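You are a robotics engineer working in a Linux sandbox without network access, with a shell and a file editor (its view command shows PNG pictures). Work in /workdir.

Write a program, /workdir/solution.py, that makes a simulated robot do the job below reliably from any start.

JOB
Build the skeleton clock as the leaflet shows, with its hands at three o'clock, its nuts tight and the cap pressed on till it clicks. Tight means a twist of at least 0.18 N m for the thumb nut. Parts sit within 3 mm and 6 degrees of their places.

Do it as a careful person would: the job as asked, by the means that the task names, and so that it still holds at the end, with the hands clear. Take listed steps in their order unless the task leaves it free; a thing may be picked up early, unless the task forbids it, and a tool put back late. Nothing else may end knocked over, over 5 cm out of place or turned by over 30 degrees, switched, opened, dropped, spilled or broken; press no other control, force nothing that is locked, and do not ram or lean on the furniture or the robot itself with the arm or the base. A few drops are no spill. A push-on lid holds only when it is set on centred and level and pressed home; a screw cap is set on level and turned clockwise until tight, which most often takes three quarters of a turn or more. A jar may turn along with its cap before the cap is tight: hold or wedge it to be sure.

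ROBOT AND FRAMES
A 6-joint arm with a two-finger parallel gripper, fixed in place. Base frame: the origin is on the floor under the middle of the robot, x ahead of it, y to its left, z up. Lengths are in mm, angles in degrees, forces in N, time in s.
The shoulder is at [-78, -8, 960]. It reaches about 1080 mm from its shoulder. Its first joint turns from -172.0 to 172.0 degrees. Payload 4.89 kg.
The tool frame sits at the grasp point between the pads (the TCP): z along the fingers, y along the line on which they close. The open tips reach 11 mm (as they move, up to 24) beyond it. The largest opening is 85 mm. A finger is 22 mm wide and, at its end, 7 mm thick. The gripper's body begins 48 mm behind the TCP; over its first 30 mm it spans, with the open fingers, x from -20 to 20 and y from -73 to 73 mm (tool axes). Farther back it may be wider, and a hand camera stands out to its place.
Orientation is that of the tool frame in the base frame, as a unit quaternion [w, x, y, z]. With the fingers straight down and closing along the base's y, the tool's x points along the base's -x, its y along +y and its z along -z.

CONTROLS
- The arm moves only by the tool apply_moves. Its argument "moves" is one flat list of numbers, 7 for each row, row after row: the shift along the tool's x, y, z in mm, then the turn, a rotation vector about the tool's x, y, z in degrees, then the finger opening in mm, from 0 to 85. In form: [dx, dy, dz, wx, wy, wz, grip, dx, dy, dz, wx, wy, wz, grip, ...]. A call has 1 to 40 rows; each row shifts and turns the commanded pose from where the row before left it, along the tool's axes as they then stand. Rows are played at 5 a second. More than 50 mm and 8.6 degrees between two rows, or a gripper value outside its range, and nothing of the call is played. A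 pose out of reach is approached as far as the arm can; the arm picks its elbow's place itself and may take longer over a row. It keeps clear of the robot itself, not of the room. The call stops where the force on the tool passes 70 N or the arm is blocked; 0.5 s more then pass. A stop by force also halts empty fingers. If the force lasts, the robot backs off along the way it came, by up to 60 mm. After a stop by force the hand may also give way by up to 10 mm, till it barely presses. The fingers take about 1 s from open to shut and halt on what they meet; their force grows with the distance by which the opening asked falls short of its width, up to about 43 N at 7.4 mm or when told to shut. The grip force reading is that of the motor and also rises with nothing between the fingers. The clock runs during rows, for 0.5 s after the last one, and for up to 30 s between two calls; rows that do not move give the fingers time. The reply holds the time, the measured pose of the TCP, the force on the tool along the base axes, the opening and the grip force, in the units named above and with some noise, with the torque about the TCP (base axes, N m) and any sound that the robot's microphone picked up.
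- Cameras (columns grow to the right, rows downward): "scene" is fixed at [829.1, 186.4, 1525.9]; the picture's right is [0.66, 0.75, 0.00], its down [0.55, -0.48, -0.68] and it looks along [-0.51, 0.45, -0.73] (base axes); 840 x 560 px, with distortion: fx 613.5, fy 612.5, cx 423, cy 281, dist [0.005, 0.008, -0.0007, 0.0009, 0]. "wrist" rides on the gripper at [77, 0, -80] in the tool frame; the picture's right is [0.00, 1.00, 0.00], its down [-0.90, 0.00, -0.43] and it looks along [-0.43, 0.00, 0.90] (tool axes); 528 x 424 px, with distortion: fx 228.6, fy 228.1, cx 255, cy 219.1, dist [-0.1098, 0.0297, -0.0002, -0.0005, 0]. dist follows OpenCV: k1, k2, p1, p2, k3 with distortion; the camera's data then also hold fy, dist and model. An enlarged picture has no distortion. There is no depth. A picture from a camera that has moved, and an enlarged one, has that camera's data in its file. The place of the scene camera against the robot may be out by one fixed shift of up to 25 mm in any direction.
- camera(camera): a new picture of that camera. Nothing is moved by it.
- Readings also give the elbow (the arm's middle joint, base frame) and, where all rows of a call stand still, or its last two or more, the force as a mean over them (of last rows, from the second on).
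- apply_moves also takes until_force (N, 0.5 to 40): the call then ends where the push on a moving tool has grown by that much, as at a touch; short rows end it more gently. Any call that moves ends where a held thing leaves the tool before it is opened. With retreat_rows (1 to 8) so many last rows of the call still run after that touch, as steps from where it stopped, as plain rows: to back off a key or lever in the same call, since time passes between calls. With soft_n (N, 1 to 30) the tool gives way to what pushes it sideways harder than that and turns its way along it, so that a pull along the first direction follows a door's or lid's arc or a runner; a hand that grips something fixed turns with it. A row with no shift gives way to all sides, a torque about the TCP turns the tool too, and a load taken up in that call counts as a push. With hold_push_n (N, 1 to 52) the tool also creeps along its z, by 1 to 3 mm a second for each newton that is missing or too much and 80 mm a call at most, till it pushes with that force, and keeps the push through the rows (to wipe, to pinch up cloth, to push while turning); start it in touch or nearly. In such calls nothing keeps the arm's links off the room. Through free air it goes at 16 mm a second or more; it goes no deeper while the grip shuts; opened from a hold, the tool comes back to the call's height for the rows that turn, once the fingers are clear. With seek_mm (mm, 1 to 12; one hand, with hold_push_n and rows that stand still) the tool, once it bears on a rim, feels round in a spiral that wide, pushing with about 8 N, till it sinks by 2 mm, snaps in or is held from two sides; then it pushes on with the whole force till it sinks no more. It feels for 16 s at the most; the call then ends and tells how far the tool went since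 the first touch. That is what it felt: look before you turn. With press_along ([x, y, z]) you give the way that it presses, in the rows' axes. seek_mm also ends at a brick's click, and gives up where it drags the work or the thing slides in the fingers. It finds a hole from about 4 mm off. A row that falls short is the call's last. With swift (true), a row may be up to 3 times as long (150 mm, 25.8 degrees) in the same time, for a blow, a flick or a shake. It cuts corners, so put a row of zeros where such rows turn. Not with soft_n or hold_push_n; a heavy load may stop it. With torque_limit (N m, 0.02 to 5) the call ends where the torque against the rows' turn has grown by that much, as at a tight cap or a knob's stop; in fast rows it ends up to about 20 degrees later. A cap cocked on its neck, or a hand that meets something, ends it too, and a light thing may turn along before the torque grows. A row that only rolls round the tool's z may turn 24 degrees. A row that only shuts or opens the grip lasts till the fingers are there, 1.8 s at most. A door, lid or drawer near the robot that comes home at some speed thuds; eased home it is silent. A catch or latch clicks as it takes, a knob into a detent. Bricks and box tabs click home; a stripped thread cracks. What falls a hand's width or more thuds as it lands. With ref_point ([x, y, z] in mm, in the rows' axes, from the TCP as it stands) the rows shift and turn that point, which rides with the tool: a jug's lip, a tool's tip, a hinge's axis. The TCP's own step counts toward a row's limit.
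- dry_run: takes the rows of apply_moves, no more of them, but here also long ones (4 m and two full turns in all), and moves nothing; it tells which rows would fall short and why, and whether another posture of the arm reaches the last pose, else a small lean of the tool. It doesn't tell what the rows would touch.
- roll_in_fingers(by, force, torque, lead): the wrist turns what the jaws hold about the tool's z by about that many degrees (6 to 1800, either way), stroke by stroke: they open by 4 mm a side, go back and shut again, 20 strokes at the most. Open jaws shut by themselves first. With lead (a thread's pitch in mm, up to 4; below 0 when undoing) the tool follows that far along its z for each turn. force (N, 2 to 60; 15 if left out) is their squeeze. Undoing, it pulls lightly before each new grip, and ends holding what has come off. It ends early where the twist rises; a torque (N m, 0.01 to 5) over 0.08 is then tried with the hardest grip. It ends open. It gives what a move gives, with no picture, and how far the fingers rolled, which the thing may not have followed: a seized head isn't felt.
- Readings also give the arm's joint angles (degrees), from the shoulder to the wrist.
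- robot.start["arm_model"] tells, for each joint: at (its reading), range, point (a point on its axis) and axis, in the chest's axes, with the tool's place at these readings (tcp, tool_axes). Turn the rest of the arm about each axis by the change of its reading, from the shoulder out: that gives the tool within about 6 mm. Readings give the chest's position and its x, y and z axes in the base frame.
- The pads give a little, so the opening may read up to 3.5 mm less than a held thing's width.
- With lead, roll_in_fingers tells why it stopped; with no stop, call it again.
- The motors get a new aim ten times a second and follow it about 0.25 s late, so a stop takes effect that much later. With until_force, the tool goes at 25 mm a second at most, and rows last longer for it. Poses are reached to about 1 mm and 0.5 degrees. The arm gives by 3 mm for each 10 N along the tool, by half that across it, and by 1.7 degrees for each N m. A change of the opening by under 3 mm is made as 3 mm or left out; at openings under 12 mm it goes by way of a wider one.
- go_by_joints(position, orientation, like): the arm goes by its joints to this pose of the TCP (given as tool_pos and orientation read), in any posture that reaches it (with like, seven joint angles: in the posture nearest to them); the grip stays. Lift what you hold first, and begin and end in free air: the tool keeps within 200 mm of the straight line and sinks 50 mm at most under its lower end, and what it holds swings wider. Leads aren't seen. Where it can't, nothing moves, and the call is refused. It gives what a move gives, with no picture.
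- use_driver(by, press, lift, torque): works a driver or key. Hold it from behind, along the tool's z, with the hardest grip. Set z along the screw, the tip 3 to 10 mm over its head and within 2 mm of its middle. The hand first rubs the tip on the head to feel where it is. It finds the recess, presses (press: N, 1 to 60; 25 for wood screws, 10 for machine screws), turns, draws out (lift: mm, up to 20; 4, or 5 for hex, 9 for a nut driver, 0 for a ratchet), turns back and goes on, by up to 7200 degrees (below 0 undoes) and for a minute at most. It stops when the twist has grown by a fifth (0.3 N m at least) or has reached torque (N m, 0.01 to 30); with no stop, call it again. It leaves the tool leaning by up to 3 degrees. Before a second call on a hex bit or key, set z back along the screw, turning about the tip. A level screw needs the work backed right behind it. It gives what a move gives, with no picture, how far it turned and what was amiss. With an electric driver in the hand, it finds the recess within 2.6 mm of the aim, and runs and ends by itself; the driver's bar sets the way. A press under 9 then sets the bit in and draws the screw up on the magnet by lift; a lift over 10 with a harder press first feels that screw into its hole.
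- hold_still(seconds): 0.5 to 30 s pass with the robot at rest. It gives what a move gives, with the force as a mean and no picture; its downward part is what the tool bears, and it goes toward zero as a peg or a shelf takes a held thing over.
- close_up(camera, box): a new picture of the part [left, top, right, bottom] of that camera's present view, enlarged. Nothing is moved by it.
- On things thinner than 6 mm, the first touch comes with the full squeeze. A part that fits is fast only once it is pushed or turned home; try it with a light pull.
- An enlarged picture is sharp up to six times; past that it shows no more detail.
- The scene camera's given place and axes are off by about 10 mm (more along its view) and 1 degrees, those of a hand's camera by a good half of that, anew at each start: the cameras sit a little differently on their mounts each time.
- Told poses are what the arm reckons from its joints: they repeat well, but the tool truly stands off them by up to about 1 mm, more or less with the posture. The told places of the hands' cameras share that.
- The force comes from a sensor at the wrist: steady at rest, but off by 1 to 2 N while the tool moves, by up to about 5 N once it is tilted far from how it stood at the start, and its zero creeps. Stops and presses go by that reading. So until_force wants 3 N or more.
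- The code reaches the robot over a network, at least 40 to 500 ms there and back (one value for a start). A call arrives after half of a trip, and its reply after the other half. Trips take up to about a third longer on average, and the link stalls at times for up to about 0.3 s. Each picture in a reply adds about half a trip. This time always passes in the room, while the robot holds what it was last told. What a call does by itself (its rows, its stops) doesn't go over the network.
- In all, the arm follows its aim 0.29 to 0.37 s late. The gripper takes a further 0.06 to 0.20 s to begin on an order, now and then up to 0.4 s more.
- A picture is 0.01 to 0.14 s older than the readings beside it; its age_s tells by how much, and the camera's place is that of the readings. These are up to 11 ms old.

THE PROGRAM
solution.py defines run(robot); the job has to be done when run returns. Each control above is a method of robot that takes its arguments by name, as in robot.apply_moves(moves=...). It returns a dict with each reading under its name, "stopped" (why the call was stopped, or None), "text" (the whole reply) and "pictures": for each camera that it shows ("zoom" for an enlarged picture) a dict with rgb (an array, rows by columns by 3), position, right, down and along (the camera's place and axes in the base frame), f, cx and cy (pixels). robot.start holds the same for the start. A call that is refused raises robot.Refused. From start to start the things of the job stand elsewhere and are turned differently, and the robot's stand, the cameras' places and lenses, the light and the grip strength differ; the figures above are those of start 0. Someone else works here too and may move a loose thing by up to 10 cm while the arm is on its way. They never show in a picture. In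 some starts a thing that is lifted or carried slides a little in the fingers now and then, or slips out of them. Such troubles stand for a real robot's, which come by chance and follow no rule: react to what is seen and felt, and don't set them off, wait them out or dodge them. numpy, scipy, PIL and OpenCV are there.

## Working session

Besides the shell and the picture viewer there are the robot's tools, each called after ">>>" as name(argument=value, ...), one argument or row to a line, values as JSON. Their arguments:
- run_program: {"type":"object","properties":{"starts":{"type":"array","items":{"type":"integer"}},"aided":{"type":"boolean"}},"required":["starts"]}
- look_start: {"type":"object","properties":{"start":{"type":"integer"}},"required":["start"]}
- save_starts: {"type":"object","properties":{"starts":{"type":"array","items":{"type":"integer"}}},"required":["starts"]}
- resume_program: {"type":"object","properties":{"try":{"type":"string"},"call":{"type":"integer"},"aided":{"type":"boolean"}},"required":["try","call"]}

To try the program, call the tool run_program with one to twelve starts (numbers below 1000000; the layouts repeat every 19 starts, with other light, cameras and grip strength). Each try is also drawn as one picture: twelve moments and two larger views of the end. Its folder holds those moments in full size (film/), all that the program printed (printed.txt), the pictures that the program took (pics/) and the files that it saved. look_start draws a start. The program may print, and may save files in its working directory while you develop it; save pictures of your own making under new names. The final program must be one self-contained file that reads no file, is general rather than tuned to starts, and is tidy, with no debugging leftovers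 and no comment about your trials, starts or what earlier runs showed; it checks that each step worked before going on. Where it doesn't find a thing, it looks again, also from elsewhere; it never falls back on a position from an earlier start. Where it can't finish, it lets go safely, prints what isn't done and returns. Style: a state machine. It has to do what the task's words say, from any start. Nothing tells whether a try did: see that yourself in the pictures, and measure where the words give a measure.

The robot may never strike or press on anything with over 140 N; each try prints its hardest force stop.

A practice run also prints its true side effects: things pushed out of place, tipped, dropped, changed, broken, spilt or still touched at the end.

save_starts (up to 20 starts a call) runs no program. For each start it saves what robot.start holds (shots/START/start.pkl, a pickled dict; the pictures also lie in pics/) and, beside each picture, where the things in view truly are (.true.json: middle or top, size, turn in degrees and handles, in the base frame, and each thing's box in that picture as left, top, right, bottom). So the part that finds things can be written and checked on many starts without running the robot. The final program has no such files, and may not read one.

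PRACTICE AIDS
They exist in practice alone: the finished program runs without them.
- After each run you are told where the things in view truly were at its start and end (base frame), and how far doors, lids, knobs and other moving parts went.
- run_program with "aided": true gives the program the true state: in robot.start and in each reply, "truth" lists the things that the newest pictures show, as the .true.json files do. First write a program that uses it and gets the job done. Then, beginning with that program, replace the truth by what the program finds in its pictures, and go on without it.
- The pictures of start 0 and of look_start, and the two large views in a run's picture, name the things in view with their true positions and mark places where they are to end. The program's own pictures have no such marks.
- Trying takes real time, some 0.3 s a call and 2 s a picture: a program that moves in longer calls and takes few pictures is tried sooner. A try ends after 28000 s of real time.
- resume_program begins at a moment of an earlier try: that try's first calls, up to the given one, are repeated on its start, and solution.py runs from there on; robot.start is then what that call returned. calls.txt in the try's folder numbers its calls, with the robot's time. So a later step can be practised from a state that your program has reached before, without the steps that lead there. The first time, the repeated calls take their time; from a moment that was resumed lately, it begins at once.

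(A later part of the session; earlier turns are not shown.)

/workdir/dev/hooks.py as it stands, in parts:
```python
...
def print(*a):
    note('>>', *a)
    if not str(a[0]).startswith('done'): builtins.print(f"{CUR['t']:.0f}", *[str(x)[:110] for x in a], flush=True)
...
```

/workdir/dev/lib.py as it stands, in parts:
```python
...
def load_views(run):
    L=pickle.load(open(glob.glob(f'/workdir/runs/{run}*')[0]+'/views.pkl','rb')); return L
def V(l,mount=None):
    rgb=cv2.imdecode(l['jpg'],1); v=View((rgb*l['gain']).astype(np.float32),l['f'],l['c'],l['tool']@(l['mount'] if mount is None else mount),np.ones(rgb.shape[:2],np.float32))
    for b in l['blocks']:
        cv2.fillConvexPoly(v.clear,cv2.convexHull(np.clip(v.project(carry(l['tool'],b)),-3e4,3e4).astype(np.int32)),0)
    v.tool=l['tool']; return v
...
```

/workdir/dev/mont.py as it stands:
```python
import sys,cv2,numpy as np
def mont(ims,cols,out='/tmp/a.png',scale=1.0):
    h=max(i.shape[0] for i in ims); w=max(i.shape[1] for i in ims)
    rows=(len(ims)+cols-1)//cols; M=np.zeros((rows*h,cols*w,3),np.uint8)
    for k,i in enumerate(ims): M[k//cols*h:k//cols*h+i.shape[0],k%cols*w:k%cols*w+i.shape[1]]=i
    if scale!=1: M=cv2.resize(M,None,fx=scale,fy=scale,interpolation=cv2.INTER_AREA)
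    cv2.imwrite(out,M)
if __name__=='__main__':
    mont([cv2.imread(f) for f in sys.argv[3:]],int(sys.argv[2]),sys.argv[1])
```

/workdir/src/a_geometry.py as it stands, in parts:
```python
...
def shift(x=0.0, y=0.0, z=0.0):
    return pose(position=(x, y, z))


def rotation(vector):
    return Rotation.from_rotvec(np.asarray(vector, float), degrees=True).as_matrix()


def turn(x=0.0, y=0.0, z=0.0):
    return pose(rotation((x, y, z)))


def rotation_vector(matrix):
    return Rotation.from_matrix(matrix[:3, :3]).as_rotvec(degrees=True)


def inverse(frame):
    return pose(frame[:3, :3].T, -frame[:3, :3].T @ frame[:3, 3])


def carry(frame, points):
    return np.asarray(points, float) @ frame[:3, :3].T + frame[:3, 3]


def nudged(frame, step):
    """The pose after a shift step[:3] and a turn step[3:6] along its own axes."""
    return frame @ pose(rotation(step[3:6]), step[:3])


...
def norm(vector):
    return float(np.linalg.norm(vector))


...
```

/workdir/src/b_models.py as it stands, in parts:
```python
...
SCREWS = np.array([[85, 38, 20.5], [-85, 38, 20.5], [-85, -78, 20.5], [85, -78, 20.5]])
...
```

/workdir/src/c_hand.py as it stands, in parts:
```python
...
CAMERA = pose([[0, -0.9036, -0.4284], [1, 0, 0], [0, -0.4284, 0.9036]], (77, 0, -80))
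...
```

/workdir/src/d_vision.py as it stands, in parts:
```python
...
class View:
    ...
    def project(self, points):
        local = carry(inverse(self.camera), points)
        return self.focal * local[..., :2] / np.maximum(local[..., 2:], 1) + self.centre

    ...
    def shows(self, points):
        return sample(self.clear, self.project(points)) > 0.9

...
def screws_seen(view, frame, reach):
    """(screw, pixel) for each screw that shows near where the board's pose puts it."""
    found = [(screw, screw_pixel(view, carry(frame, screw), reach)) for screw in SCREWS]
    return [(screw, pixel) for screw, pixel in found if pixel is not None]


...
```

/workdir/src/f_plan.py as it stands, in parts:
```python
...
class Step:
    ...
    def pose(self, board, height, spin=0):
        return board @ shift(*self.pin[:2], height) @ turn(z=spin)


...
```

```bash
cd /workdir; cat src/g_machine*; cat dev/hooks.py
```

```text
# --------------------------------------------------------------------------- the state machine

BENCH_HEIGHT = 740      # about where a work table is looked for; the board's screws then tell
MAX_SETBACKS = 8        # in one step
SURVEY_BOX = (120, 45, 390, 262)
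SURVEY_ROWS = ((490, 0, (-33, -11, 11, 33)), (630, 0, (33, 11, -11, -33)),
               (770, 8, (-34, -17, 0, 17, 34)))            # distance out, lean, bearings
SIDESTEPS = [(0, 0, 0), *around(1.1, count=5), *around(2.2, count=8)]
WIGGLES = (0, 1.2, -1.2, 2.4, -2.4, 3.6, -3.6, 5, -5)


class State(Enum):
    FIND_BOARD = auto()
    CALIBRATE = auto()
    SURVEY = auto()
    LOCATE = auto()
    GRASP = auto()
    SET_ASIDE = auto()
    ALIGN = auto()
    INSERT = auto()
    START_THREAD = auto()
    RUN_DOWN = auto()
    TIGHTEN = auto()
    RELEASE = auto()
    PRESS = auto()
    VERIFY = auto()
    RECOVER = auto()
    INSPECT = auto()
    GIVE_UP = auto()
    DONE = auto()


class Builder:
    """Each state is the method of its name, which returns the next state."""

    def __init__(self, robot):
        self.robot, self.arm = robot, Arm(robot)
        self.eye = Eye(robot, self.arm)
        scene = robot.start["pictures"]["scene"]
        way = (BENCH_HEIGHT - scene["position"][2]) / scene["along"][2]
        self.work_bearing = bearing(scene["position"] + way * scene["along"])
        self.board, self.calibrated = None, False
        self.fitted = []                # the pose on the board of each part that is done
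        self.loose = []                 # sightings of parts that lie about
        self.shots, self.surveys, self.setbacks = [], 0, 0
        self.target, self.close_views, self.hold = None, [], None
        self.spot = None                # where the target is to be put down, if not on the clock
        self.spin = 0                   # the way that the present part faces on the board
        self.threaded = False           # whether the present nut is on its thread

    def run(self):
        state = State.FIND_BOARD
        while state is not State.DONE:
            try:
                state = getattr(self, state.name.lower())()
            except (Trouble, self.robot.Refused) as trouble:
                print(f"{state.name}: {trouble}")
                self.setbacks += 1
                state = State.RECOVER if self.setbacks <= MAX_SETBACKS else State.GIVE_UP

    # ---- what the states share

    @property
    def step(self):
        return STEPS[len(self.fitted)]

    @property
    def table(self):
        return BENCH_HEIGHT if self.board is None else self.board[2, 3]

    @property
    def pin(self):
        return self.step.pose(self.board, 0)[:3, 3]

    def clock(self):
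        return [Sighting(BOARD, self.board)] + [Sighting(step.model, self.board @ place)
                                                for step, place in zip(STEPS, self.fitted)]

    def relief(self):
        """The known things, but for the part in work."""
        if self.board is None:
            return Relief(self.table, [Sighting(CAP, shift(z=self.table))])
        return Relief(self.table, self.clock() + [thing for thing in self.loose if thing.score > 0.5
                                                  and thing is not self.target])

    def move(self, goal, grip=None):
        """Rises, travels over everything and ends at the goal or as far above it as is safe."""
        arm = self.arm
        opening = arm.opening if grip is None else max(arm.opening, grip)
        poses = route(arm.aim, goal, self.relief(), min(opening, WIDE_OPEN), arm.load)
        if grip not in (None, arm.grip) and norm(poses[0] - arm.aim) > 1:
            arm.travel(poses[:1])
        arm.travel(poses, grip)

    def go_and_look(self, tool):
        self.move(tool, None if self.arm.load else WIDE_OPEN)
        self.arm.play([], rest=1)

    def two_views(self, model, frame, margin):
        views = []
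        for aside in (18, -18):
            self.go_and_look(viewpoint(carry(frame, model.top), 230, aside=aside))
            views.append(self.eye.look_at(model, frame, margin))
        return views

    def scan(self):
        """Pictures of the whole work place, taken from somewhere else each time."""
        offset = (0, 9, -9)[self.surveys % 3]
        self.surveys += 1
        self.shots = []
        for out, lean, bearings in SURVEY_ROWS:
            for angle in bearings:
                eye = (shift(*SHOULDER[:2], self.table + 380)
                       @ turn(z=self.work_bearing + angle + offset) @ shift(out))
                self.go_and_look(eye @ turn(y=-lean) @ DOWN @ shift(*-CAMERA[:3, 3]))
                self.shots.append(self.eye.shoot(SURVEY_BOX))

    def board_shots(self, stations):
        middle = carry(self.board, SCREWS.mean(0))
        shots = []
        for station in stations:
            self.go_and_look(viewpoint(middle, *station))
            shots.append(self.eye.shoot(self.eye.box_round(carry(self.board, SCREWS * [1.3, 1.4, 1]))))
        return shots

    def screws_in(self, views):
        """The board's screws in each of the views, found without trusting its last pose."""
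        seen = []
        for view in views:
            found = candidates(BOARD, [view], self.board, (-12, 0, 12), within=140)
            found = max([sight(BOARD, self.board, [view], fine=False), *found],
                        key=lambda sighting: sighting.score)
            if found.score > 0.3:
                seen += [(view, *screw) for screw in screws_seen(view, found.pose, 2.5)]
        return seen

    def track_board(self):
        """Renews the board's pose: from here if it has kept its place, else from closer looks."""
        view = self.eye.look(carry(self.board, SCREWS * [1.15, 1.2, 1]))
        seen = [(view, *screw) for screw in screws_seen(view, self.board, 2.0)]
        if len(seen) >= 2:
            board, _, misses = fit_board(self.board, seen)
            if misses.max() < 0.6:
                self.board = board
                return
        shots = self.board_shots([(300, 0, 12), (300, 0, -12)])
        seen = self.screws_in([self.eye.view_of(shot) for shot in shots])
        board, _, misses = fit_board(self.board, seen) if len(seen) > 3 else (None, None, [9])
        if np.median(misses) > 0.7:
            raise Trouble("the backboard is not where it was")
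        self.board = board

    def height_of_part(self):
        return self.arm.part[2, 3] - self.table

    def turn_nut(self, angle, swing, **options):
        """Turns the tool clockwise about the stud, following the thread. Returns why it stopped."""
        angles = np.linspace(0, angle, math.ceil(abs(angle) / swing) + 1)
        return self.arm.play([raised(spun(self.arm.aim, -a, self.pin), -THREAD_PITCH * max(a, 0) / 360)
                              for a in angles], **options)

    # ---- the states

    def find_board(self):
        self.scan()
        level, found = shift(z=self.table), []
        for shot in self.shots:
            found += candidates(BOARD, [self.eye.view_of(shot)], level, (-24, -12, 0, 12, 24))
        found = max(found, key=lambda sighting: sighting.score, default=None)
        if not found or found.score < 0.45:
            raise Trouble("the backboard is not seen")
        self.board = pose(rotation((0, 0, heading(found.pose[:3, 0]))), found.pose[:3, 3])
        return State.CALIBRATE

    def calibrate(self):
        """Finds the camera's true place on the gripper from the board's screws."""
        shots = self.board_shots([(260, 0, 0), (260, 50, 22), (250, 100, 0), (300, 50, -12, 20),
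                                  (250, 0, -24), (260, -50, -15), (250, -100, 0),
                                  (300, -50, 12, 20), (250, 0, 24)])
        seen = self.screws_in([self.eye.view_of(shot) for shot in shots])
        if len(seen) < 18:
            raise Trouble("too few of the backboard's screws are seen")
        misses = fit_board(self.board, seen, calibrate=True)[2]
        seen = [screw for screw, miss in zip(seen, misses) if miss < 1.2]
        if len(seen) < 0.8 * len(misses):
            raise Trouble("the views of the backboard do not agree")
        self.board, correction, misses = fit_board(self.board, seen, calibrate=True)
        self.eye.mount, self.calibrated = self.eye.mount @ correction, True
        ring = np.vstack([around(radius, 0, 60, (0, 20)) for radius in (165, 180)])
        self.eye.balance(self.shots, carry(self.board, ring))
        return State.SURVEY

    def survey(self):
        """Finds the parts that are still needed."""
        if not self.shots:
            self.scan()
        views, self.shots = [self.eye.view_of(shot) for shot in self.shots], []
        found = [sighting for model in {step.model for step in STEPS[len(self.fitted):]}
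                 for sighting in candidates(model, views, shift(z=self.table), span(0, 21, 3))]
        self.loose, self.overview = distinct(found, self.clock()), views
        return State.LOCATE

    def locate(self):
        """Takes a close look at the next part and chooses how to take it."""
        model = self.step.model
        guess = next((thing for thing in self.loose if thing.model is model), None)
        if not guess:
            raise Trouble(f"the {model.name} is not seen")
        self.target = None
        self.close_views = views = self.two_views(model, guess.pose, 30)
        self.loose.remove(guess)
        level = shift(*guess.pose[:2, 3], self.table)
        heights = span(0, 21, 3) + max(0, guess.pose[2, 3] - self.table - 18)
        found = [sight(model, guess.pose, views)]
        for rival in {step.model for step in STEPS[len(self.fitted):]}:
            found += candidates(rival, views, level, heights, within=40, fine=rival is model)
        found = [thing for thing in distinct(found, []) if thing.model is model and thing.score > 0.45]
        if not found:
            return State.LOCATE
        self.target = found[0]
        self.target.pose = laid_flat(model, self.target.pose, self.table)
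        self.loose.insert(0, self.target)
        relief = self.relief()
        options = grasps(self.target, relief, views)
        if not options:
            raise Trouble(f"the {model.name} cannot be taken where it lies")
        self.hold, self.spot = best_grasp(options, self.step, self.board, relief), None
        if self.hold is None:
            self.hold = options[0][1]
            self.spot = free_spot(Load(model, inverse(self.hold)), self.target.top, relief, self.overview)
        return State.GRASP

    def grasp(self):
        arm, target = self.arm, self.target
        model = target.model
        above = approach(target, target.pose @ self.hold)
        self.move(above, open_width(model))
        arm.go(above, stride=5, until_force=6)
        view = self.eye.look_at(model, target.pose, 5)
        frame = refine(model, target.pose, [*self.close_views, view], (1, 1, 1, 2, 2, 2))
        if rate(model, frame, [view]) < 0.3:
            raise Trouble(f"the {model.name} is no longer where it lay")
        target.pose = frame = laid_flat(model, frame, self.table)
        tool = frame @ self.hold
        arm.settle(approach(target, tool))
        arm.go(arm.aim @ inverse(approach(target, tool)) @ tool, stride=2.5, until_force=6)
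        if norm((arm.tool - tool)[:3, 3]) > 3:
            raise Trouble("the fingers came down on something")
        arm.set_grip(SHUT)
        if abs(arm.opening - (model.width - 1)) > 3:
            raise Trouble(f"the fingers closed to {arm.opening} mm, not on the {model.name}")
        held = inverse(arm.tool) @ frame
        arm.load = Load(model, shift(y=-carry(held, (0, 0, model.tip_height + 3))[1]) @ held)
        self.loose.remove(target)
        return State.ALIGN if self.spot is None else State.SET_ASIDE

    def set_aside(self):
        """Puts the part down on bare table, to take it again in a better way."""
        arm = self.arm
        model = arm.load.model
        if self.spot is None:
            self.spot = free_spot(arm.load, arm.tool[:3, 3], self.relief(), self.overview)
        self.move(arm.load.tool_for(self.spot))
        arm.load = self.measure_load() or arm.load
        arm.go(arm.load.tool_for(raised(self.spot, 22)), stride=5, until_force=6)
        arm.lower(self.height_of_part() + 4, force=5)
        self.loose.insert(0, Sighting(model, self.spot))
        arm.let_go(open_width(model))
        self.spot = None
        return State.LOCATE

    def measure_load(self):
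        arm = self.arm
        view = self.eye.look_at(arm.load.model, arm.part, 10, past_load=False)
        return fit_in_hand(arm.load, view.camera @ inverse(self.eye.mount), view)

    def align(self):
        """Carries the part over its pin, and measures the board and the part once more."""
        arm, step = self.arm, self.step
        for _ in range(4):
            cost, self.spin = placing(step, self.board, arm.load, self.relief())
            if cost == math.inf:
                break
            self.move(arm.load.tool_for(step.pose(self.board, step.pin[2] + 12, self.spin)))
            self.track_board()
            load = self.measure_load()
            if not load:
                break
            arm.load = load
            hover = load.tool_for(step.pose(self.board, step.pin[2] + 5, self.spin))
            if (norm((hover - arm.tool)[:2, 3]) < 8 and angle_between(hover[:3, 0], arm.tool[:3, 0]) < 12
                    and effort(hover, load, self.relief(), open_width(step.model)) < math.inf):
                arm.settle(raised(hover, max(0, (arm.aim - hover)[2, 3])))
                arm.go(raised(arm.aim, (hover - arm.aim)[2, 3]), stride=5, until_force=6)
                return State.INSERT
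        self.setbacks += 1
        return State.SET_ASIDE

    def insert(self):
        """Lowers the part till it is home; where it catches, tries a little to each side."""
        arm, step = self.arm, self.step
        home = step.rest or step.seat
        sidesteps, wiggles = iter(SIDESTEPS[1:]), iter(WIGGLES[1:])
        centred = arm.aim
        while True:
            arm.lower(self.height_of_part() - home + 2.5)
            height = self.height_of_part()
            if height < home + (2.2 if step.rest else 1.3):
                return State.START_THREAD if step.model is NUT else State.RELEASE
            arm.go(raised(arm.aim, 3))
            centred = raised(centred, (arm.aim - centred)[2, 3])
            if step.model.symmetry and height < step.pin[2] - 3:
                wiggle = next(wiggles, None)
                if wiggle is None:
                    raise Trouble(f"the {step.model.name} catches {height - home:.0f} mm too high")
                centred[:2, 3] += (self.pin - (centred @ arm.load.pose)[:3, 3])[:2] * 0
                arm.go(spun(centred, wiggle, self.pin))
            else:
                sidestep = next(sidesteps, None)
                if sidestep is None:
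                    raise Trouble(f"the {step.model.name} does not find its pin")
                arm.go(shift(*sidestep) @ centred)

    def start_thread(self):
        """Turns the nut onto its stud, and tries with a light pull that the thread has caught."""
        arm = self.arm
        arm.go(raised(arm.aim, -1.5))
        self.turn_nut(FIRST_TURN, 6)
        low = arm.tool[2, 3]
        arm.go(raised(arm.aim, 4))
        if arm.tool[2, 3] > low + 1.5:
            raise Trouble("the thread has not caught")
        arm.go(raised(arm.aim, -2.5))
        arm.let_go(STROKE_OPENING)
        self.threaded = True
        return State.RUN_DOWN

    def run_down(self):
        """Turns the nut, stroke by stroke, till it bears."""
        arm, step = self.arm, self.step
        load, first, last = stroke(step, self.board, self.relief())
        height = step.rest - THREAD_PITCH * FIRST_TURN / 360
        tool = load.tool_for(step.pose(self.board, height, first))
        self.move(tool, STROKE_OPENING)
        arm.settle(raised(tool, 14))
        arm.lower(14)
        for _ in range(math.ceil((step.rest - step.seat + 3) / THREAD_PITCH * 360 / (first - last))):
            begin = arm.aim
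            stop = self.turn_nut(first - last, 8, grip=SHUT, torque_limit=0.15)
            turned = -heading((arm.aim @ inverse(begin))[:3, 0]) % 360
            height -= THREAD_PITCH * turned / 360
            self.turn_nut(-turned, 8, grip=STROKE_OPENING)
            if stop and height < step.seat + 2:
                return State.TIGHTEN
        raise Trouble("the nut does not come to bear")

    def tighten(self):
        for limit in (0.32, 0.27, 0.23):
            begin = self.arm.aim
            stop = self.turn_nut(39, 1.5, grip=SHUT, torque_limit=limit)
            turned = -heading((self.arm.aim @ inverse(begin))[:3, 0]) % 360
            if stop:
                return State.RELEASE
            self.turn_nut(-turned, 8, grip=STROKE_OPENING)
        raise Trouble("the nut does not get tight")

    def release(self):
        arm, model = self.arm, self.step.model
        if arm.load and model.symmetry:
            self.spin = heading((inverse(self.board) @ arm.part)[:3, 0])
        arm.let_go(open_width(model))
        return State.PRESS if model is CAP else State.VERIFY

    def press(self):
        """Presses the cap home with the shut finger tips."""
        arm, step = self.arm, self.step
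        tips = shift(z=-finger_reach(SHUT))
        top = step.pose(self.board, step.rest + 15)
        tool = min((top @ turn(z=spin) @ turn(y=-pitch) @ DOWN @ tips
                    for spin in range(0, 360, 15) for pitch in (0, 6, 12)),
                   key=lambda tool: strain(raised(tool, 20)) + tilt_of(tool @ DOWN))
        self.move(raised(tool, 20))
        arm.set_grip(SHUT)
        arm.settle(raised(tool, 7))
        arm.lower(12, force=3)
        touch = arm.tool[2, 3]
        for _ in range(20):
            arm.go(raised(arm.aim, -2), rest=1)
            if arm.force[2] > 55:
                break
        arm.go(raised(tool, 20), stride=10)
        return State.VERIFY

    def verify(self):
        """Looks whether the part sits in its place."""
        step = self.step
        model = step.model
        views = self.two_views(model, step.pose(self.board, step.seat, self.spin), 8)
        self.track_board()
        found = sight(model, step.pose(self.board, step.seat, self.spin), views, (1, 1, 2, 2, 2, 3))
        place = inverse(self.board) @ found.pose
        self.checked = found, place
        self.fitted.append(step.pose(np.eye(4), step.seat, self.spin))
        self.setbacks, self.threaded, self.target = 0, False, None
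        print(f"done: {step.name}")
        return State.LOCATE if len(self.fitted) < len(STEPS) else State.INSPECT

    def recover(self):
        arm = self.arm
        if not self.calibrated:
            self.board = None
            return State.FIND_BOARD
        if arm.load:
            return State.ALIGN
        if self.target and arm.grip == SHUT:
            arm.set_grip(open_width(self.target.model))
        self.target = None
        return State.SURVEY

    def inspect(self):
        self.move(viewpoint(self.board[:3, 3], 380), WIDE_OPEN)
        return State.DONE

    def give_up(self):
        print("not done:", ", ".join(step.name for step in STEPS[len(self.fitted):]))
        return State.DONE


def run(robot):
    Builder(robot).run()


# ======== dev hooks (never in the final file)
import sys, pickle, time, traceback, builtins
np.set_printoptions(suppress=True, linewidth=200, precision=2)
LOG = []; NOTES = open('notes.txt', 'w'); CUR = {'state': '', 't': 0, 'truth': None}
def note(*a):
    builtins.print(f"{CUR['t']:7.1f} {CUR['state'][:8]:8}", *a, file=NOTES, flush=True)
def print(*a):
    note('>>', *a)
    if not str(a[0]).startswith('done'): builtins.print(f"{CUR['t']:.0f}", *[str(x)[:110] for x in a], flush=True)
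def txt(T): return f"{T[:3,3].round(2)} tilt {tilt_of(T):.1f} yaw {heading(T[:3,0]):.1f}"
KNOWN = {'stopped','text','time_s','tool_pos','orientation','contact_force','ft_torque','grip_width','gripper_force','joint angles','elbow',"joints allow a turn about the tool's z of",'chest position','chest axes','truth','pictures','arm_model','mean force'}
_read = Arm.read
def read(self, reply):
    _read(self, reply); CUR['t'] = reply['time_s']
    extra = {k: v for k, v in reply.items() if k not in KNOWN and not k.startswith('stopped in')}
    if reply['stopped'] or extra or CUR['state'] in VERBOSE:
        b = CUR.get('b'); part = ''
        if self.load and b and b.board is not None and len(b.fitted) < len(STEPS):
            part = 'part ' + txt(inverse(b.step.pose(b.board, 0)) @ self.part)
        note('   z %.1f' % (self.tool[2,3] - (b.table if b else 740)), 'F', self.force, 'Tz', self.torque[2], 'w', self.opening, part, str(reply['stopped'] or '')[:70], extra or '')
Arm.read = read
VERBOSE = {'insert', 'start_thread', 'run_down', 'tighten', 'press', 'grasp'}
_view = Eye.view_of
def view_of(self, shot):
    v = _view(self, shot)
    if not hasattr(shot, 'n'):
        shot.n = len(LOG); LOG.append(dict(state=CUR['state'], t=CUR['t'], step=len(CUR['b'].fitted), jpg=cv2.imencode('.png', shot.picture['rgb'])[1], f=v.focal, c=v.centre, tool=shot.tool, blocks=shot.blocks, mount=self.mount, gain=self.gain))
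    v.n = shot.n; LOG[shot.n].update(mount=self.mount, gain=self.gain)
    return v
Eye.view_of = view_of
def wrap_state(name):
    f = getattr(Builder, name)
    def g(self):
        CUR['state'] = name; CUR['b'] = self; t0 = time.time(); note('--', self.step.name if len(self.fitted) < len(STEPS) else '', 'pic', len(LOG))
        out = f(self)
        if name == 'calibrate': note('mount', self.eye.mount[:3,3], rotation_vector(inverse(CAMERA) @ self.eye.mount), 'board', txt(self.board), 'gain', self.eye.gain)
        if name == 'survey':
            for s in self.loose: note('  ', s.model.name, txt(s.pose), '%.2f' % s.score)
        if name == 'locate' and self.target: note('  ', self.target.model.name, txt(self.target.pose), '%.2f' % self.target.score, 'lean %.0f' % tilt_of(self.hold @ DOWN), 'posture', np.round(posture(self.target.pose @ self.hold)), 'spot', None if self.spot is None else txt(self.spot))
        if name == 'grasp': note('  target', txt(self.target.pose))
        if name == 'verify' and hasattr(self, 'checked'): note('  seen', txt(self.checked[1]), '%.2f' % self.checked[0].score)
        return out
    setattr(Builder, name, g)
for _s in State:
    if _s is not State.DONE: wrap_state(_s.name.lower())
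_fb = fit_board
def fit_board(guess, seen, calibrate=False):
    out = _fb(guess, seen, calibrate); d = inverse(guess) @ out[0]
    note('  board n', len(seen), 'moved', d[:3,3], '%.2f' % heading(d[:3,0]), 'miss %.2f max %.2f' % (np.median(out[2]), out[2].max())); return out
_fh = fit_in_hand
def fit_in_hand(load, tool, view):
    out = _fh(load, tool, view); LOG[view.n].update(model=load.model.name, before=load.pose, after=out and out.pose)
    note('  in hand pic', view.n, out and ('d %s rot %s score %.2f' % ((out.pose - load.pose)[:3,3], rotation_vector(out.pose @ inverse(load.pose)), rate(load.model, tool @ out.pose, [view])))); return out
def run(robot):
    t0 = time.time()
    try:
        if ONLY: STEPS[:] = [STEPS[i] for i in ONLY]
        b = Builder(robot); b.run()
        builtins.print('end %.0f s, real %.0f s, %d pics, steps %d' % (CUR['t'], time.time() - t0, len(LOG), len(b.fitted)), flush=True)
    except Exception:
        builtins.print(traceback.format_exc()[-900:], flush=True)
    pickle.dump(LOG, open('views.pkl', 'wb'))
ONLY = None
```

```bash
cd /workdir; ls runs | tail -5; cat dev/lib.py dev/u1.py; head -120 runs/019*/notes.txt | cut -c1-190
```

```text
015_start26
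016_start26
017_start26
018_start26
019_start26
import sys,glob,pickle,json,time
sys.path.insert(0,'/workdir/dev')
from mont import mont
exec(compile(''.join(open(f).read() for f in sorted(glob.glob('/workdir/src/*.py'))),'all','exec'))
np.set_printoptions(suppress=True,linewidth=200,precision=2)
def mkview(p,opening=85,err=np.eye(4),gain=1,off=0):
    cam=pose(np.stack([p['right'],p['down'],p['along']],1),np.array(p['position'])-off); c=np.array([p['cx'],p['cy']])
    v=View((p['rgb']*gain).astype(np.float32),p['f'],c,cam@err,np.ones(p['rgb'].shape[:2],np.float32))
    v.tool=cam@inverse(CAMERA)
    for b in finger_blocks(opening):
        cv2.fillConvexPoly(v.clear,cv2.convexHull(v.project(carry(v.tool,b)).astype(np.int32)),0)
    return v
def overlay(v,items,flags=FINE):
    im=np.clip(v.rgb,0,255).astype(np.uint8)[:,:,::-1].copy()
    cs,_=cv2.findContours((v.clear<0.5).astype(np.uint8),cv2.RETR_LIST,cv2.CHAIN_APPROX_NONE); cv2.drawContours(im,cs,-1,(0,255,0),1)
    for m,T in items:
        px,n,vis=trace(m,m.edges_with(flags),T[None],v)
        for u in px[0][vis[0]]:
            if abs(u).max()<3000: cv2.circle(im,(int(u[0]*16),int(u[1]*16)),14,(255,0,255),-1,cv2.LINE_AA,4)
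    return im
def txt(T): return f"{T[:3,3].round(2)} tilt {tilt_of(T):.1f} yaw {heading(T[:3,0]):.1f}"
def load_views(run):
    L=pickle.load(open(glob.glob(f'/workdir/runs/{run}*')[0]+'/views.pkl','rb')); return L
def V(l,mount=None):
    rgb=cv2.imdecode(l['jpg'],1); v=View((rgb*l['gain']).astype(np.float32),l['f'],l['c'],l['tool']@(l['mount'] if mount is None else mount),np.ones(rgb.shape[:2],np.float32))
    for b in l['blocks']:
        cv2.fillConvexPoly(v.clear,cv2.convexHull(np.clip(v.project(carry(l['tool'],b)),-3e4,3e4).astype(np.int32)),0)
    v.tool=l['tool']; return v
def label(im,t): cv2.putText(im,str(t),(5,22),0,0.7,(0,0,255),2); return im
from lib import *
L=load_views('019'); B=pose(rotation((0,0,-6.2)),[357.31,713.43,739.74]); M=L[50]['mount']; ims=[]
for i in list(range(13,22))+[47,51,87]:
    v=V(L[i],M); im=overlay(v,[])
    for s,p in screws_seen(v,B,3): cv2.circle(im,tuple(p.astype(int)),9,(255,0,255),1)
    ims.append(label(im,i))
mont(ims,4,scale=0.7)
    0.0 find_boa -- copper gear pic 0
   49.8 calibrat -- copper gear pic 13
   97.1 calibrat >> CALIBRATE: too few of the backboard's screws are seen
   97.1 recover  -- copper gear pic 22
   97.1 find_boa -- copper gear pic 22
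  153.6 calibrat -- copper gear pic 35
  202.2 calibrat   board n 22 moved [-1.73  0.57 -3.28] 0.28 miss 0.17 max 0.46
  202.2 calibrat   board n 22 moved [-1.73  0.57 -3.28] 0.28 miss 0.17 max 0.46
  202.2 calibrat mount [ 73.82   0.69 -76.86] [ 0.43  0.64 -0.15] board [357.31 713.43 739.74] tilt 0.0 yaw -6.2 gain [1.01 1.   1.02]
  202.2 survey   -- copper gear pic 44
  202.2 survey      thumb nut [721.53 630.81 736.43] tilt 5.3 yaw -0.1 0.82
  202.2 survey      thumb nut [559.76 522.2  737.59] tilt 2.4 yaw -0.0 0.62
  202.2 survey      cap [ 300.7  1025.17  762.05] tilt 18.8 yaw -0.4 0.59
  202.2 survey      thumb nut [383.51 562.82 739.35] tilt 3.8 yaw 0.1 0.55
  202.2 survey      steel gear [ 60.87 546.53 738.87] tilt 1.9 yaw 5.8 0.55
  202.2 survey      minute hand [ 63.48 708.42 735.93] tilt 2.5 yaw 163.5 0.55
  202.2 survey      cap [ 303.03 1041.06  739.9 ] tilt 2.6 yaw 0.0 0.54
  202.2 survey      dial [595.38 746.38 752.01] tilt 13.2 yaw 71.8 0.53
  202.2 survey      copper gear [144.06 601.8  738.64] tilt 2.1 yaw -0.8 0.47
  202.2 survey      cap [ 31.21 567.96 739.15] tilt 3.9 yaw 0.2 0.46
  202.2 survey      hour hand [138.14 665.33 738.49] tilt 3.6 yaw -25.4 0.46
  202.2 survey      brass gear [134.15 799.33 753.33] tilt 3.6 yaw 28.7 0.45
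  202.2 survey      cap [384.39 987.35 762.  ] tilt 4.0 yaw 0.0 0.45
  202.2 survey      bell [-139.29  725.21  746.5 ] tilt 1.9 yaw 0.0 0.41
  202.2 survey      bridge [590.06 610.91 750.65] tilt 2.5 yaw -16.6 0.35
  202.2 locate   -- copper gear pic 44
  230.9 locate      copper gear [145.13 600.62 739.74] tilt 0.0 yaw -0.7 0.70 lean 8 posture [457.  -2.] spot None
  230.9 grasp    -- copper gear pic 46
  236.3 grasp       z 70.8 F [-0.6  0.4 -0.7] Tz -0.01 w 28.4   
  237.9 grasp       z 51.7 F [-0.9 -0.2 -0.1] Tz -0.01 w 28.4   
  239.2 grasp       z 51.7 F [-1.1  0.   0.2] Tz -0.01 w 28.4   
  241.8 grasp       z 31.6 F [-0.2  0.   0.3] Tz 0.01 w 28.4   
  243.2 grasp       z 31.6 F [-0.7  0.1  0.7] Tz 0.01 w 14.4   
  243.2 grasp      target [145.11 600.62 739.74] tilt 0.0 yaw -0.7
  243.2 align    -- copper gear pic 47
  246.2 align      board n 3 moved [-0.99  1.44  0.  ] 0.02 miss 0.24 max 0.27
  246.2 align      in hand pic 48 d [ 0.1   1.31 -0.29] rot [ 0.05 -0.14 -0.03] score 0.49
  253.8 insert   -- copper gear pic 49
  257.4 insert      z 50.6 F [-1.6 -1.1  6.5] Tz 0.0 w 14.4 part [-0.17  0.44 19.28] tilt 0.3 yaw -48.3  
  257.4 release  -- copper gear pic 49
  259.3 verify   -- copper gear pic 49
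  269.3 verify     board n 3 moved [ 0.67 -1.18  0.  ] -0.05 miss 0.06 max 0.13
  269.3 verify   >> done: copper gear
  269.3 verify     seen [-13.65 -45.43  18.78] tilt 0.4 yaw -48.4 0.64
  269.3 locate   -- steel gear pic 52
  277.6 locate      steel gear [ 62.09 546.54 739.74] tilt 0.0 yaw 6.3 0.76 lean 0 posture [434.  -3.] spot None
  277.6 grasp    -- steel gear pic 54
  283.7 grasp       z 66.3 F [-0.1  0.7  0.1] Tz 0.0 w 28.8   
  284.9 grasp       z 57.2 F [-0.3  0.1  0.7] Tz 0.01 w 28.8   
  286.1 grasp       z 57.2 F [-0.2 -0.4  0.3] Tz 0.01 w 28.8   
  287.1 grasp       z 57.5 F [-0.4  0.2 -0.1] Tz 0.0 w 28.8   
  288.2 grasp       z 57.5 F [-0.3  0.1  0. ] Tz -0.01 w 28.8   
  290.8 grasp       z 37.7 F [-0.3  0.   0.8] Tz 0.0 w 28.8   
  292.4 grasp       z 37.6 F [0.1 0.3 0.4] Tz 0.01 w 14.4   
  292.4 grasp      target [ 62.08 546.52 739.74] tilt 0.0 yaw 6.3
  292.4 align    -- steel gear pic 55
  296.2 align      board n 3 moved [-1.45 -1.15  0.  ] 0.03 miss 0.15 max 0.23
  296.2 align      in hand pic 56 d [ 0.19  1.22 -0.19] rot [-0.04  0.39 -0.34] score 0.62
  301.4 insert   -- steel gear pic 57
  305.6 insert      z 56.4 F [-1.5 -0.7  6.6] Tz -0.01 w 14.4 part [ 0.26  0.26 18.99] tilt 0.1 yaw 36.1  
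  305.6 release  -- steel gear pic 57
  307.4 verify   -- steel gear pic 57
  316.7 verify     board n 3 moved [1.36 0.73 0.  ] 0.02 miss 0.06 max 0.08
  316.7 verify   >> done: steel gear
  316.7 verify     seen [ 18.04 -31.07  18.34] tilt 0.5 yaw 36.5 0.71
  316.7 locate   -- brass gear pic 60
  324.6 locate      brass gear [136.42 797.41 753.58] tilt 0.1 yaw 27.2 0.74 lean 0 posture [694.  -0.] spot None
  324.6 grasp    -- brass gear pic 62
  330.5 grasp       z 78.2 F [-0.4  0.7  0.1] Tz 0.0 w 29.6   
  331.5 grasp       z 77.9 F [-0.6  0.6  0.1] Tz 0.0 w 29.6   
  332.8 grasp       z 78.0 F [-0.7  0.7  0.6] Tz -0.01 w 29.6   
  333.8 grasp       z 77.9 F [-0.5  0.7  0.4] Tz 0.0 w 29.6   
  334.8 grasp       z 79.5 F [-0.3  0.4  0.1] Tz 0.0 w 29.6   
  337.4 grasp       z 58.4 F [-0.4  0.   0.7] Tz -0.01 w 29.6   
  339.1 grasp       z 58.3 F [-0.1  0.2  0.6] Tz 0.0 w 14.4   
  339.1 grasp      target [136.43 797.4  753.58] tilt 0.0 yaw 27.2
  339.1 align    -- brass gear pic 63
  342.1 align      board n 4 moved [-0.95  0.8   0.  ] -0.02 miss 0.09 max 0.13
  342.1 align      in hand pic 64 d [ 0.33  1.32 -0.35] rot [-0.12 -0.12 -0.12] score 0.56
  346.3 insert   -- brass gear pic 65
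  355.1 insert      z 69.5 F [-0.1  0.8 -0.5] Tz 0.0 w 14.4 part [ 0.13  0.19 25.39] tilt 0.2 yaw 23.8  
  357.0 insert      z 63.2 F [-1.9 -1.8  6.2] Tz 0.03 w 14.4 part [ 0.24  0.11 19.09] tilt 0.2 yaw 23.8  
  357.0 release  -- brass gear pic 65
  358.6 verify   -- brass gear pic 65
  367.6 verify     board n 2 moved [ 1.52 -0.53  0.  ] -0.00 miss 0.03 max 0.03
  367.6 verify   >> done: brass gear
  367.6 verify     seen [-0.04  0.56 18.45] tilt 0.4 yaw 23.5 0.63
  367.6 locate   -- bridge pic 68
  376.3 locate      bridge [591.29 608.   751.31] tilt 0.2 yaw -16.6 0.86 lean 0 posture [698.  56.] spot None
  376.3 grasp    -- bridge pic 70
  382.8 grasp       z 67.6 F [-0.1  0.2 -0.1] Tz 0.0 w 39.6   
  384.4 grasp       z 51.8 F [-0.4  0.3  0.3] Tz 0.02 w 39.6   
  385.7 grasp       z 52.1 F [-0.5  0.1 -0.2] Tz 0.01 w 39.6   
  386.7 grasp       z 51.8 F [-0.2 -0.1 -0.1] Tz 0.0 w 39.6   
  387.8 grasp       z 51.9 F [-0.8  0.   0.2] Tz 0.01 w 39.6   
  390.2 grasp       z 32.4 F [-0.3  0.5  0.4] Tz 0.01 w 39.6   
  391.9 grasp       z 32.4 F [-0.4 -0.7  0.7] Tz 0.0 w 26.0   
  391.9 grasp      target [591.2  607.93 751.4 ] tilt 1.3 yaw -16.5
  391.9 align    -- bridge pic 71
  395.2 align      board n 2 moved [0.19 1.43 0.  ] 0.02 miss 0.00 max 0.00
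  395.2 align      in hand pic 72 d [0.22 1.02 0.  ] rot [-0.02  0.04 -0.68] score 0.75
  400.4 insert   -- bridge pic 73
  407.5 insert      z 71.6 F [-0.6  0.4 -1.4] Tz 0.03 w 26.0 part [ 0.34 -0.1  50.84] tilt 0.2 yaw -0.1 stopped in row 29: the force on the tool changed by as much as was ask 
  407.5 release  -- bridge pic 73
  408.9 verify   -- bridge pic 73
  418.1 verify     board n 3 moved [ 0.03 -1.51  0.  ] -0.01 miss 0.12 max 0.13
  418.1 verify   >> done: bridge
  418.1 verify     seen [ 0.41  0.31 50.71] tilt 2.3 yaw -0.0 0.62
  418.1 locate   -- dial pic 76
  426.7 locate      dial [597.76 744.68 750.45] tilt 12.6 yaw 71.7 0.78 lean 8 posture [796. -17.] spot None
  426.7 grasp    -- dial pic 78
  431.9 grasp       z 76.9 F [0.3 0.2 0.4] Tz 0.03 w 32.8   
  433.5 grasp       z 59.2 F [-0.2  0.1  0.6] Tz 0.03 w 32.8   
  434.7 grasp       z 59.2 F [0.2 0.1 0.8] Tz 0.04 w 32.8   
  435.7 grasp       z 59.0 F [-0.3  0.4  0.6] Tz 0.02 w 32.8   
  436.8 grasp       z 60.1 F [-0.1  0.3  0.3] Tz 0.02 w 32.8   
  439.2 grasp       z 40.0 F [-0.4 -0.2  0.8] Tz 0.0 w 32.8   
  440.6 grasp       z 40.1 F [-0.1 -0.4  0.8] Tz 0.01 w 19.6   
  440.6 grasp      target [597.77 744.69 750.42] tilt 12.6 yaw 71.7
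  440.6 align    -- dial pic 79
```

```bash
cd /workdir/dev; cat > u2.py <<'E'
from lib import *
L=load_views('019'); B=pose(rotation((0,0,-6.2)),[357.31,713.43,739.74]); M=L[50]['mount']
for i in list(range(13,22))+[47,51]:
    v=V(L[i],M); print(i, v.rgb.shape, round(v.focal,1), v.centre, v.project(carry(B,SCREWS)).round().tolist(), v.shows(carry(B,SCREWS)), len(screws_seen(v,B,3)))
E
python3 u2.py; cat ../start0/pics/000_wrist.json
```

```text
13 (425, 528, 3) 400.0 [293.  426.6] [[190.0, 288.0], [461.0, 200.0], [438.0, -90.0], [95.0, 56.0]] [ True  True False  True] 3
14 (425, 528, 3) 392.8 [285.7 419.1] [[67.0, 126.0], [321.0, 289.0], [438.0, 125.0], [169.0, -202.0]] [ True  True  True False] 3
15 (425, 528, 3) 480.1 [269.3 509.6] [[57.0, -121.0], [158.0, 367.0], [388.0, 338.0], [383.0, -176.0]] [False  True  True False] 2
16 (425, 528, 3) 448.2 [203.8 478.2] [[49.0, 172.0], [265.0, 329.0], [400.0, 117.0], [113.0, -83.0]] [ True  True  True False] 3
17 (425, 528, 3) 415.4 [230.6 443.2] [[150.0, 300.0], [444.0, 204.0], [408.0, -164.0], [72.0, 86.0]] [ True  True False  True] 3
18 (425, 528, 3) 420.5 [208.4 449.2] [[249.0, 326.0], [436.0, -49.0], [168.0, -215.0], [78.0, 244.0]] [ True False False  True] 2
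19 (425, 528, 3) 412.4 [305.1 439.5] [[475.0, 231.0], [348.0, -202.0], [109.0, -21.0], [287.0, 329.0]] [ True False False  True] 2
20 (425, 528, 3) 513.6 [297.4 545.1] [[316.0, 375.0], [459.0, 44.0], [256.0, -181.0], [117.0, 280.0]] [ True  True False  True] 3
21 (425, 528, 3) 366.0 [359.8 389.9] [[250.0, 274.0], [476.0, 191.0], [467.0, -51.0], [140.0, 11.0]] [ True  True False  True] 2
47 (425, 528, 3) 388.2 [210.9 293.8] [[258.0, 403.0], [425.0, 183.0], [206.0, 68.0], [95.0, 352.0]] [False  True  True  True] 3
51 (425, 528, 3) 469.9 [253.  499.5] [[128.0, 394.0], [467.0, 306.0], [427.0, -62.0], [41.0, 150.0]] [ True  True False  True] 3
{"position": [-175.4, 435.7, 1121.4], "right": [-0.0011, 1.0, -0.0016], "down": [0.9036, 0.0016, 0.4284], "along": [0.4284, -0.001, -0.9036], "f": 228.6, "cx": 255.0, "cy": 219.1, "fy": 228.1, "dist": [-0.1098, 0.0297, -0.0002, -0.0005, 0], "model": "radial", "age_s": 0.036}
```

```bash
cd /workdir/dev; cat > u3.py <<'E'
from lib import *
L=load_views('019'); B=pose(rotation((0,0,-6.2)),[357.31,713.43,739.74]); M=L[50]['mount']
obs=[]
for i,l in enumerate(L):
    if l['t']>480: break
    v=V(l,M)
    for s,p in screws_seen(v,B,3): obs.append((i,v,s,p))
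print(len(obs),sorted({o[0] for o in obs}))
def fit(obs,free,show=False):
    def un(x):
        z=np.zeros(14); z[free]=x; return z
    def res(x):
        z=un(x); F=B@shift(*z[:3])@turn(z=z[3])@turn(z[12],z[13],0); C=nudged(np.eye(4),z[4:10]); out=[]
        for i,v,s,p in obs:
            loc=carry(inverse(v.camera@C)@F,s*[1+z[11]/100,1+z[11]/100,1]); out.append(loc[:2]-(p-v.centre)/(v.focal*(1+z[10]/100))*loc[2])
        return np.concatenate(out)
    r=least_squares(res,np.zeros(len(free)),loss='soft_l1',f_scale=0.3); z=un(r.x); m=M@nudged(np.eye(4),z[4:10]); e=np.linalg.norm(r.fun.reshape(-1,2),axis=1)
    held=carry(m@inverse(M),[0,0,20])-[0,0,20]
    print('mount',m[:3,3],rotation_vector(inverse(CAMERA)@m),'board',z[:4],'f%,size%,tilt',z[10:],'miss %.2f %.2f'%(np.median(e),e.max()),'held shift',held)
    if show:
        for i in sorted({o[0] for o in obs}): print(i,r.fun.reshape(-1,2)[[o[0]==i for o in obs]].round(2).tolist())
base=list(range(10))
for name,sel in [('cal1',[o for o in obs if 13<=o[0]<22]),('cal2',[o for o in obs if 35<=o[0]<44]),('both',[o for o in obs if 13<=o[0]<22 or 35<=o[0]<44]),('all',obs)]:
    print(name,len(sel)); fit(sel,base); fit(sel,base+[10]); fit(sel,base+[10,11]); fit(sel,base+[10,11,12,13])
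fit(obs,base+[10],True)
E
OMP_NUM_THREADS=1 python3 u3.py
```

```text
97 [5, 10, 13, 14, 15, 16, 17, 18, 19, 20, 21, 28, 31, 32, 35, 36, 37, 38, 39, 40, 41, 42, 43, 47, 51, 55, 59, 63, 64, 67, 71, 72, 73, 74, 75, 79, 80, 81, 82, 83]
cal1 23
mount [ 73.92   1.12 -76.95] [ 0.4   0.6  -0.24] board [-0.1  -0.02  0.06  0.01] f%,size%,tilt [0. 0. 0. 0.] miss 0.17 0.65 held shift [ 0.05  0.39 -0.13]
mount [ 74.04   1.08 -77.76] [ 0.48  0.63 -0.28] board [-0.12 -0.02  0.    0.06] f%,size%,tilt [0.47 0.   0.   0.  ] miss 0.17 0.59 held shift [ 0.3   0.44 -0.84]
mount [ 73.99   1.08 -77.95] [ 0.48  0.63 -0.27] board [-0.12 -0.   -0.    0.05] f%,size%,tilt [0.47 0.08 0.   0.  ] miss 0.17 0.59 held shift [ 0.25  0.43 -1.03]
mount [ 74.08   1.21 -77.32] [ 0.46  0.6  -0.28] board [-0.1  -0.04  0.02  0.05] f%,size%,tilt [ 0.36 -0.1   0.12 -0.07] miss 0.17 0.58 held shift [ 0.31  0.5  -0.42]
cal2 23
mount [ 73.8    0.76 -76.87] [ 0.43  0.62 -0.14] board [-0.   -0.01  0.03 -0.05] f%,size%,tilt [0. 0. 0. 0.] miss 0.17 0.41 held shift [-0.02  0.03 -0.01]
mount [ 73.91   0.7  -77.51] [ 0.49  0.66 -0.18] board [-0.02 -0.   -0.03 -0.  ] f%,size%,tilt [0.39 0.   0.   0.  ] miss 0.17 0.41 held shift [ 0.19  0.07 -0.57]
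mount [ 73.94   0.7  -77.37] [ 0.49  0.66 -0.18] board [-0.02 -0.02 -0.03 -0.  ] f%,size%,tilt [ 0.4  -0.06  0.    0.  ] miss 0.17 0.41 held shift [ 0.23  0.07 -0.43]
mount [ 73.98   0.88 -77.36] [ 0.49  0.62 -0.2 ] board [-0.   -0.02 -0.05 -0.01] f%,size%,tilt [ 0.42 -0.07  0.   -0.07] miss 0.17 0.39 held shift [ 0.26  0.17 -0.43]
both 46
mount [ 73.9    0.97 -76.91] [ 0.41  0.56 -0.14] board [-0.02 -0.01  0.04 -0.09] f%,size%,tilt [0. 0. 0. 0.] miss 0.18 0.70 held shift [ 0.04  0.11 -0.08]
mount [ 74.     0.91 -77.6 ] [ 0.47  0.6  -0.17] board [-0.04 -0.01 -0.01 -0.05] f%,size%,tilt [0.41 0.   0.   0.  ] miss 0.17 0.65 held shift [ 0.26  0.14 -0.68]
mount [ 73.93   0.91 -77.89] [ 0.47  0.6  -0.17] board [-0.04  0.02 -0.01 -0.05] f%,size%,tilt [0.4  0.12 0.   0.  ] miss 0.17 0.65 held shift [ 0.18  0.14 -0.97]
mount [ 73.98   1.06 -77.64] [ 0.47  0.57 -0.18] board [-0.02  0.   -0.02 -0.05] f%,size%,tilt [ 0.37  0.04  0.06 -0.07] miss 0.17 0.64 held shift [ 0.22  0.24 -0.74]
all 97
mount [ 73.97   0.87 -76.76] [0.4  0.13 0.47] board [ 0.21 -0.    0.03 -0.8 ] f%,size%,tilt [0. 0. 0. 0.] miss 0.17 0.81 held shift [ 0.12 -1.15  0.06]
mount [ 73.95   0.86 -76.7 ] [0.4  0.14 0.47] board [ 0.21 -0.    0.03 -0.8 ] f%,size%,tilt [-0.03  0.    0.    0.  ] miss 0.17 0.82 held shift [ 0.1  -1.15  0.11]
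mount [ 73.97   0.86 -76.78] [0.39 0.14 0.48] board [ 0.22  0.    0.02 -0.8 ] f%,size%,tilt [-0.01  0.03  0.    0.  ] miss 0.18 0.82 held shift [ 0.12 -1.15  0.03]
mount [ 73.97   0.86 -76.7 ] [0.39 0.14 0.47] board [ 0.22  0.01  0.02 -0.8 ] f%,size%,tilt [-0.05  0.02  0.06 -0.01] miss 0.18 0.82 held shift [ 0.1  -1.15  0.1 ]
mount [ 73.95   0.86 -76.7 ] [0.4  0.14 0.47] board [ 0.21 -0.    0.03 -0.8 ] f%,size%,tilt [-0.03  0.    0.    0.  ] miss 0.17 0.82 held shift [ 0.1  -1.15  0.11]
5 [[0.02, -0.02], [-0.03, -0.09], [-0.04, 0.02]]
10 [[-0.03, -0.01], [0.05, -0.08]]
13 [[0.05, 0.02], [-0.02, 0.06], [-0.06, -0.07]]
14 [[-0.19, 0.44], [-0.03, 0.67], [-0.03, 0.52]]
15 [[0.17, 0.04], [0.19, 0.01]]
16 [[0.1, 0.02], [0.14, -0.16], [0.03, -0.17]]
17 [[0.13, -0.1], [0.07, -0.22], [-0.15, -0.29]]
18 [[0.15, -0.1], [0.08, -0.06]]
19 [[-0.01, -0.14], [0.07, -0.13]]
20 [[-0.03, 0.08], [-0.07, 0.12], [-0.08, 0.14]]
21 [[-0.18, 0.74], [-0.04, 0.82]]
28 [[0.11, 0.32], [0.04, 0.15], [0.04, 0.26]]
31 [[0.21, 0.18]]
32 [[-0.14, -0.21], [-0.03, -0.2]]
35 [[0.01, 0.06], [-0.08, 0.01], [-0.12, -0.02]]
36 [[-0.13, 0.35], [-0.03, 0.58], [-0.08, 0.43]]
37 [[0.16, 0.03], [0.1, 0.07]]
38 [[0.09, -0.16], [0.07, -0.29], [-0.08, -0.29]]
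39 [[0.24, -0.11], [0.13, -0.21], [0.02, -0.27]]
40 [[-0.09, -0.06], [-0.08, -0.07]]
41 [[-0.07, -0.12], [-0.1, -0.09]]
42 [[0.01, 0.15], [0.16, -0.03], [-0.11, 0.1]]
43 [[-0.15, 0.34], [0.11, 0.33]]
47 [[-0.22, 0.09], [-0.08, 0.12], [0.13, -0.17]]
51 [[0.21, -0.09], [0.05, -0.12], [0.08, -0.12]]
55 [[-0.02, 0.11], [-0.22, 0.21], [-0.03, 0.18]]
59 [[-0.1, -0.06], [-0.22, 0.01], [-0.19, -0.17]]
63 [[-0.03, -0.09], [-0.09, -0.07], [-0.1, -0.09], [-0.11, -0.13]]
64 [[-0.05, -0.23]]
67 [[0.01, -0.22], [-0.08, -0.23]]
71 [[-0.04, -0.12], [-0.07, -0.07]]
72 [[0.13, 0.14], [0.09, 0.14]]
73 [[-0.08, 0.31], [0.17, 0.3]]
74 [[0.23, -0.29], [0.04, -0.27]]
75 [[0.23, -0.31], [0.08, -0.29]]
79 [[0.07, 0.01], [0.09, -0.04]]
80 [[0.24, -0.2], [0.13, 0.06], [0.14, 0.02]]
81 [[0.01, 0.32], [0.01, 0.42]]
82 [[-0.11, -0.06], [-0.43, 0.06]]
83 [[-0.07, -0.0], [-0.42, 0.02]]
```

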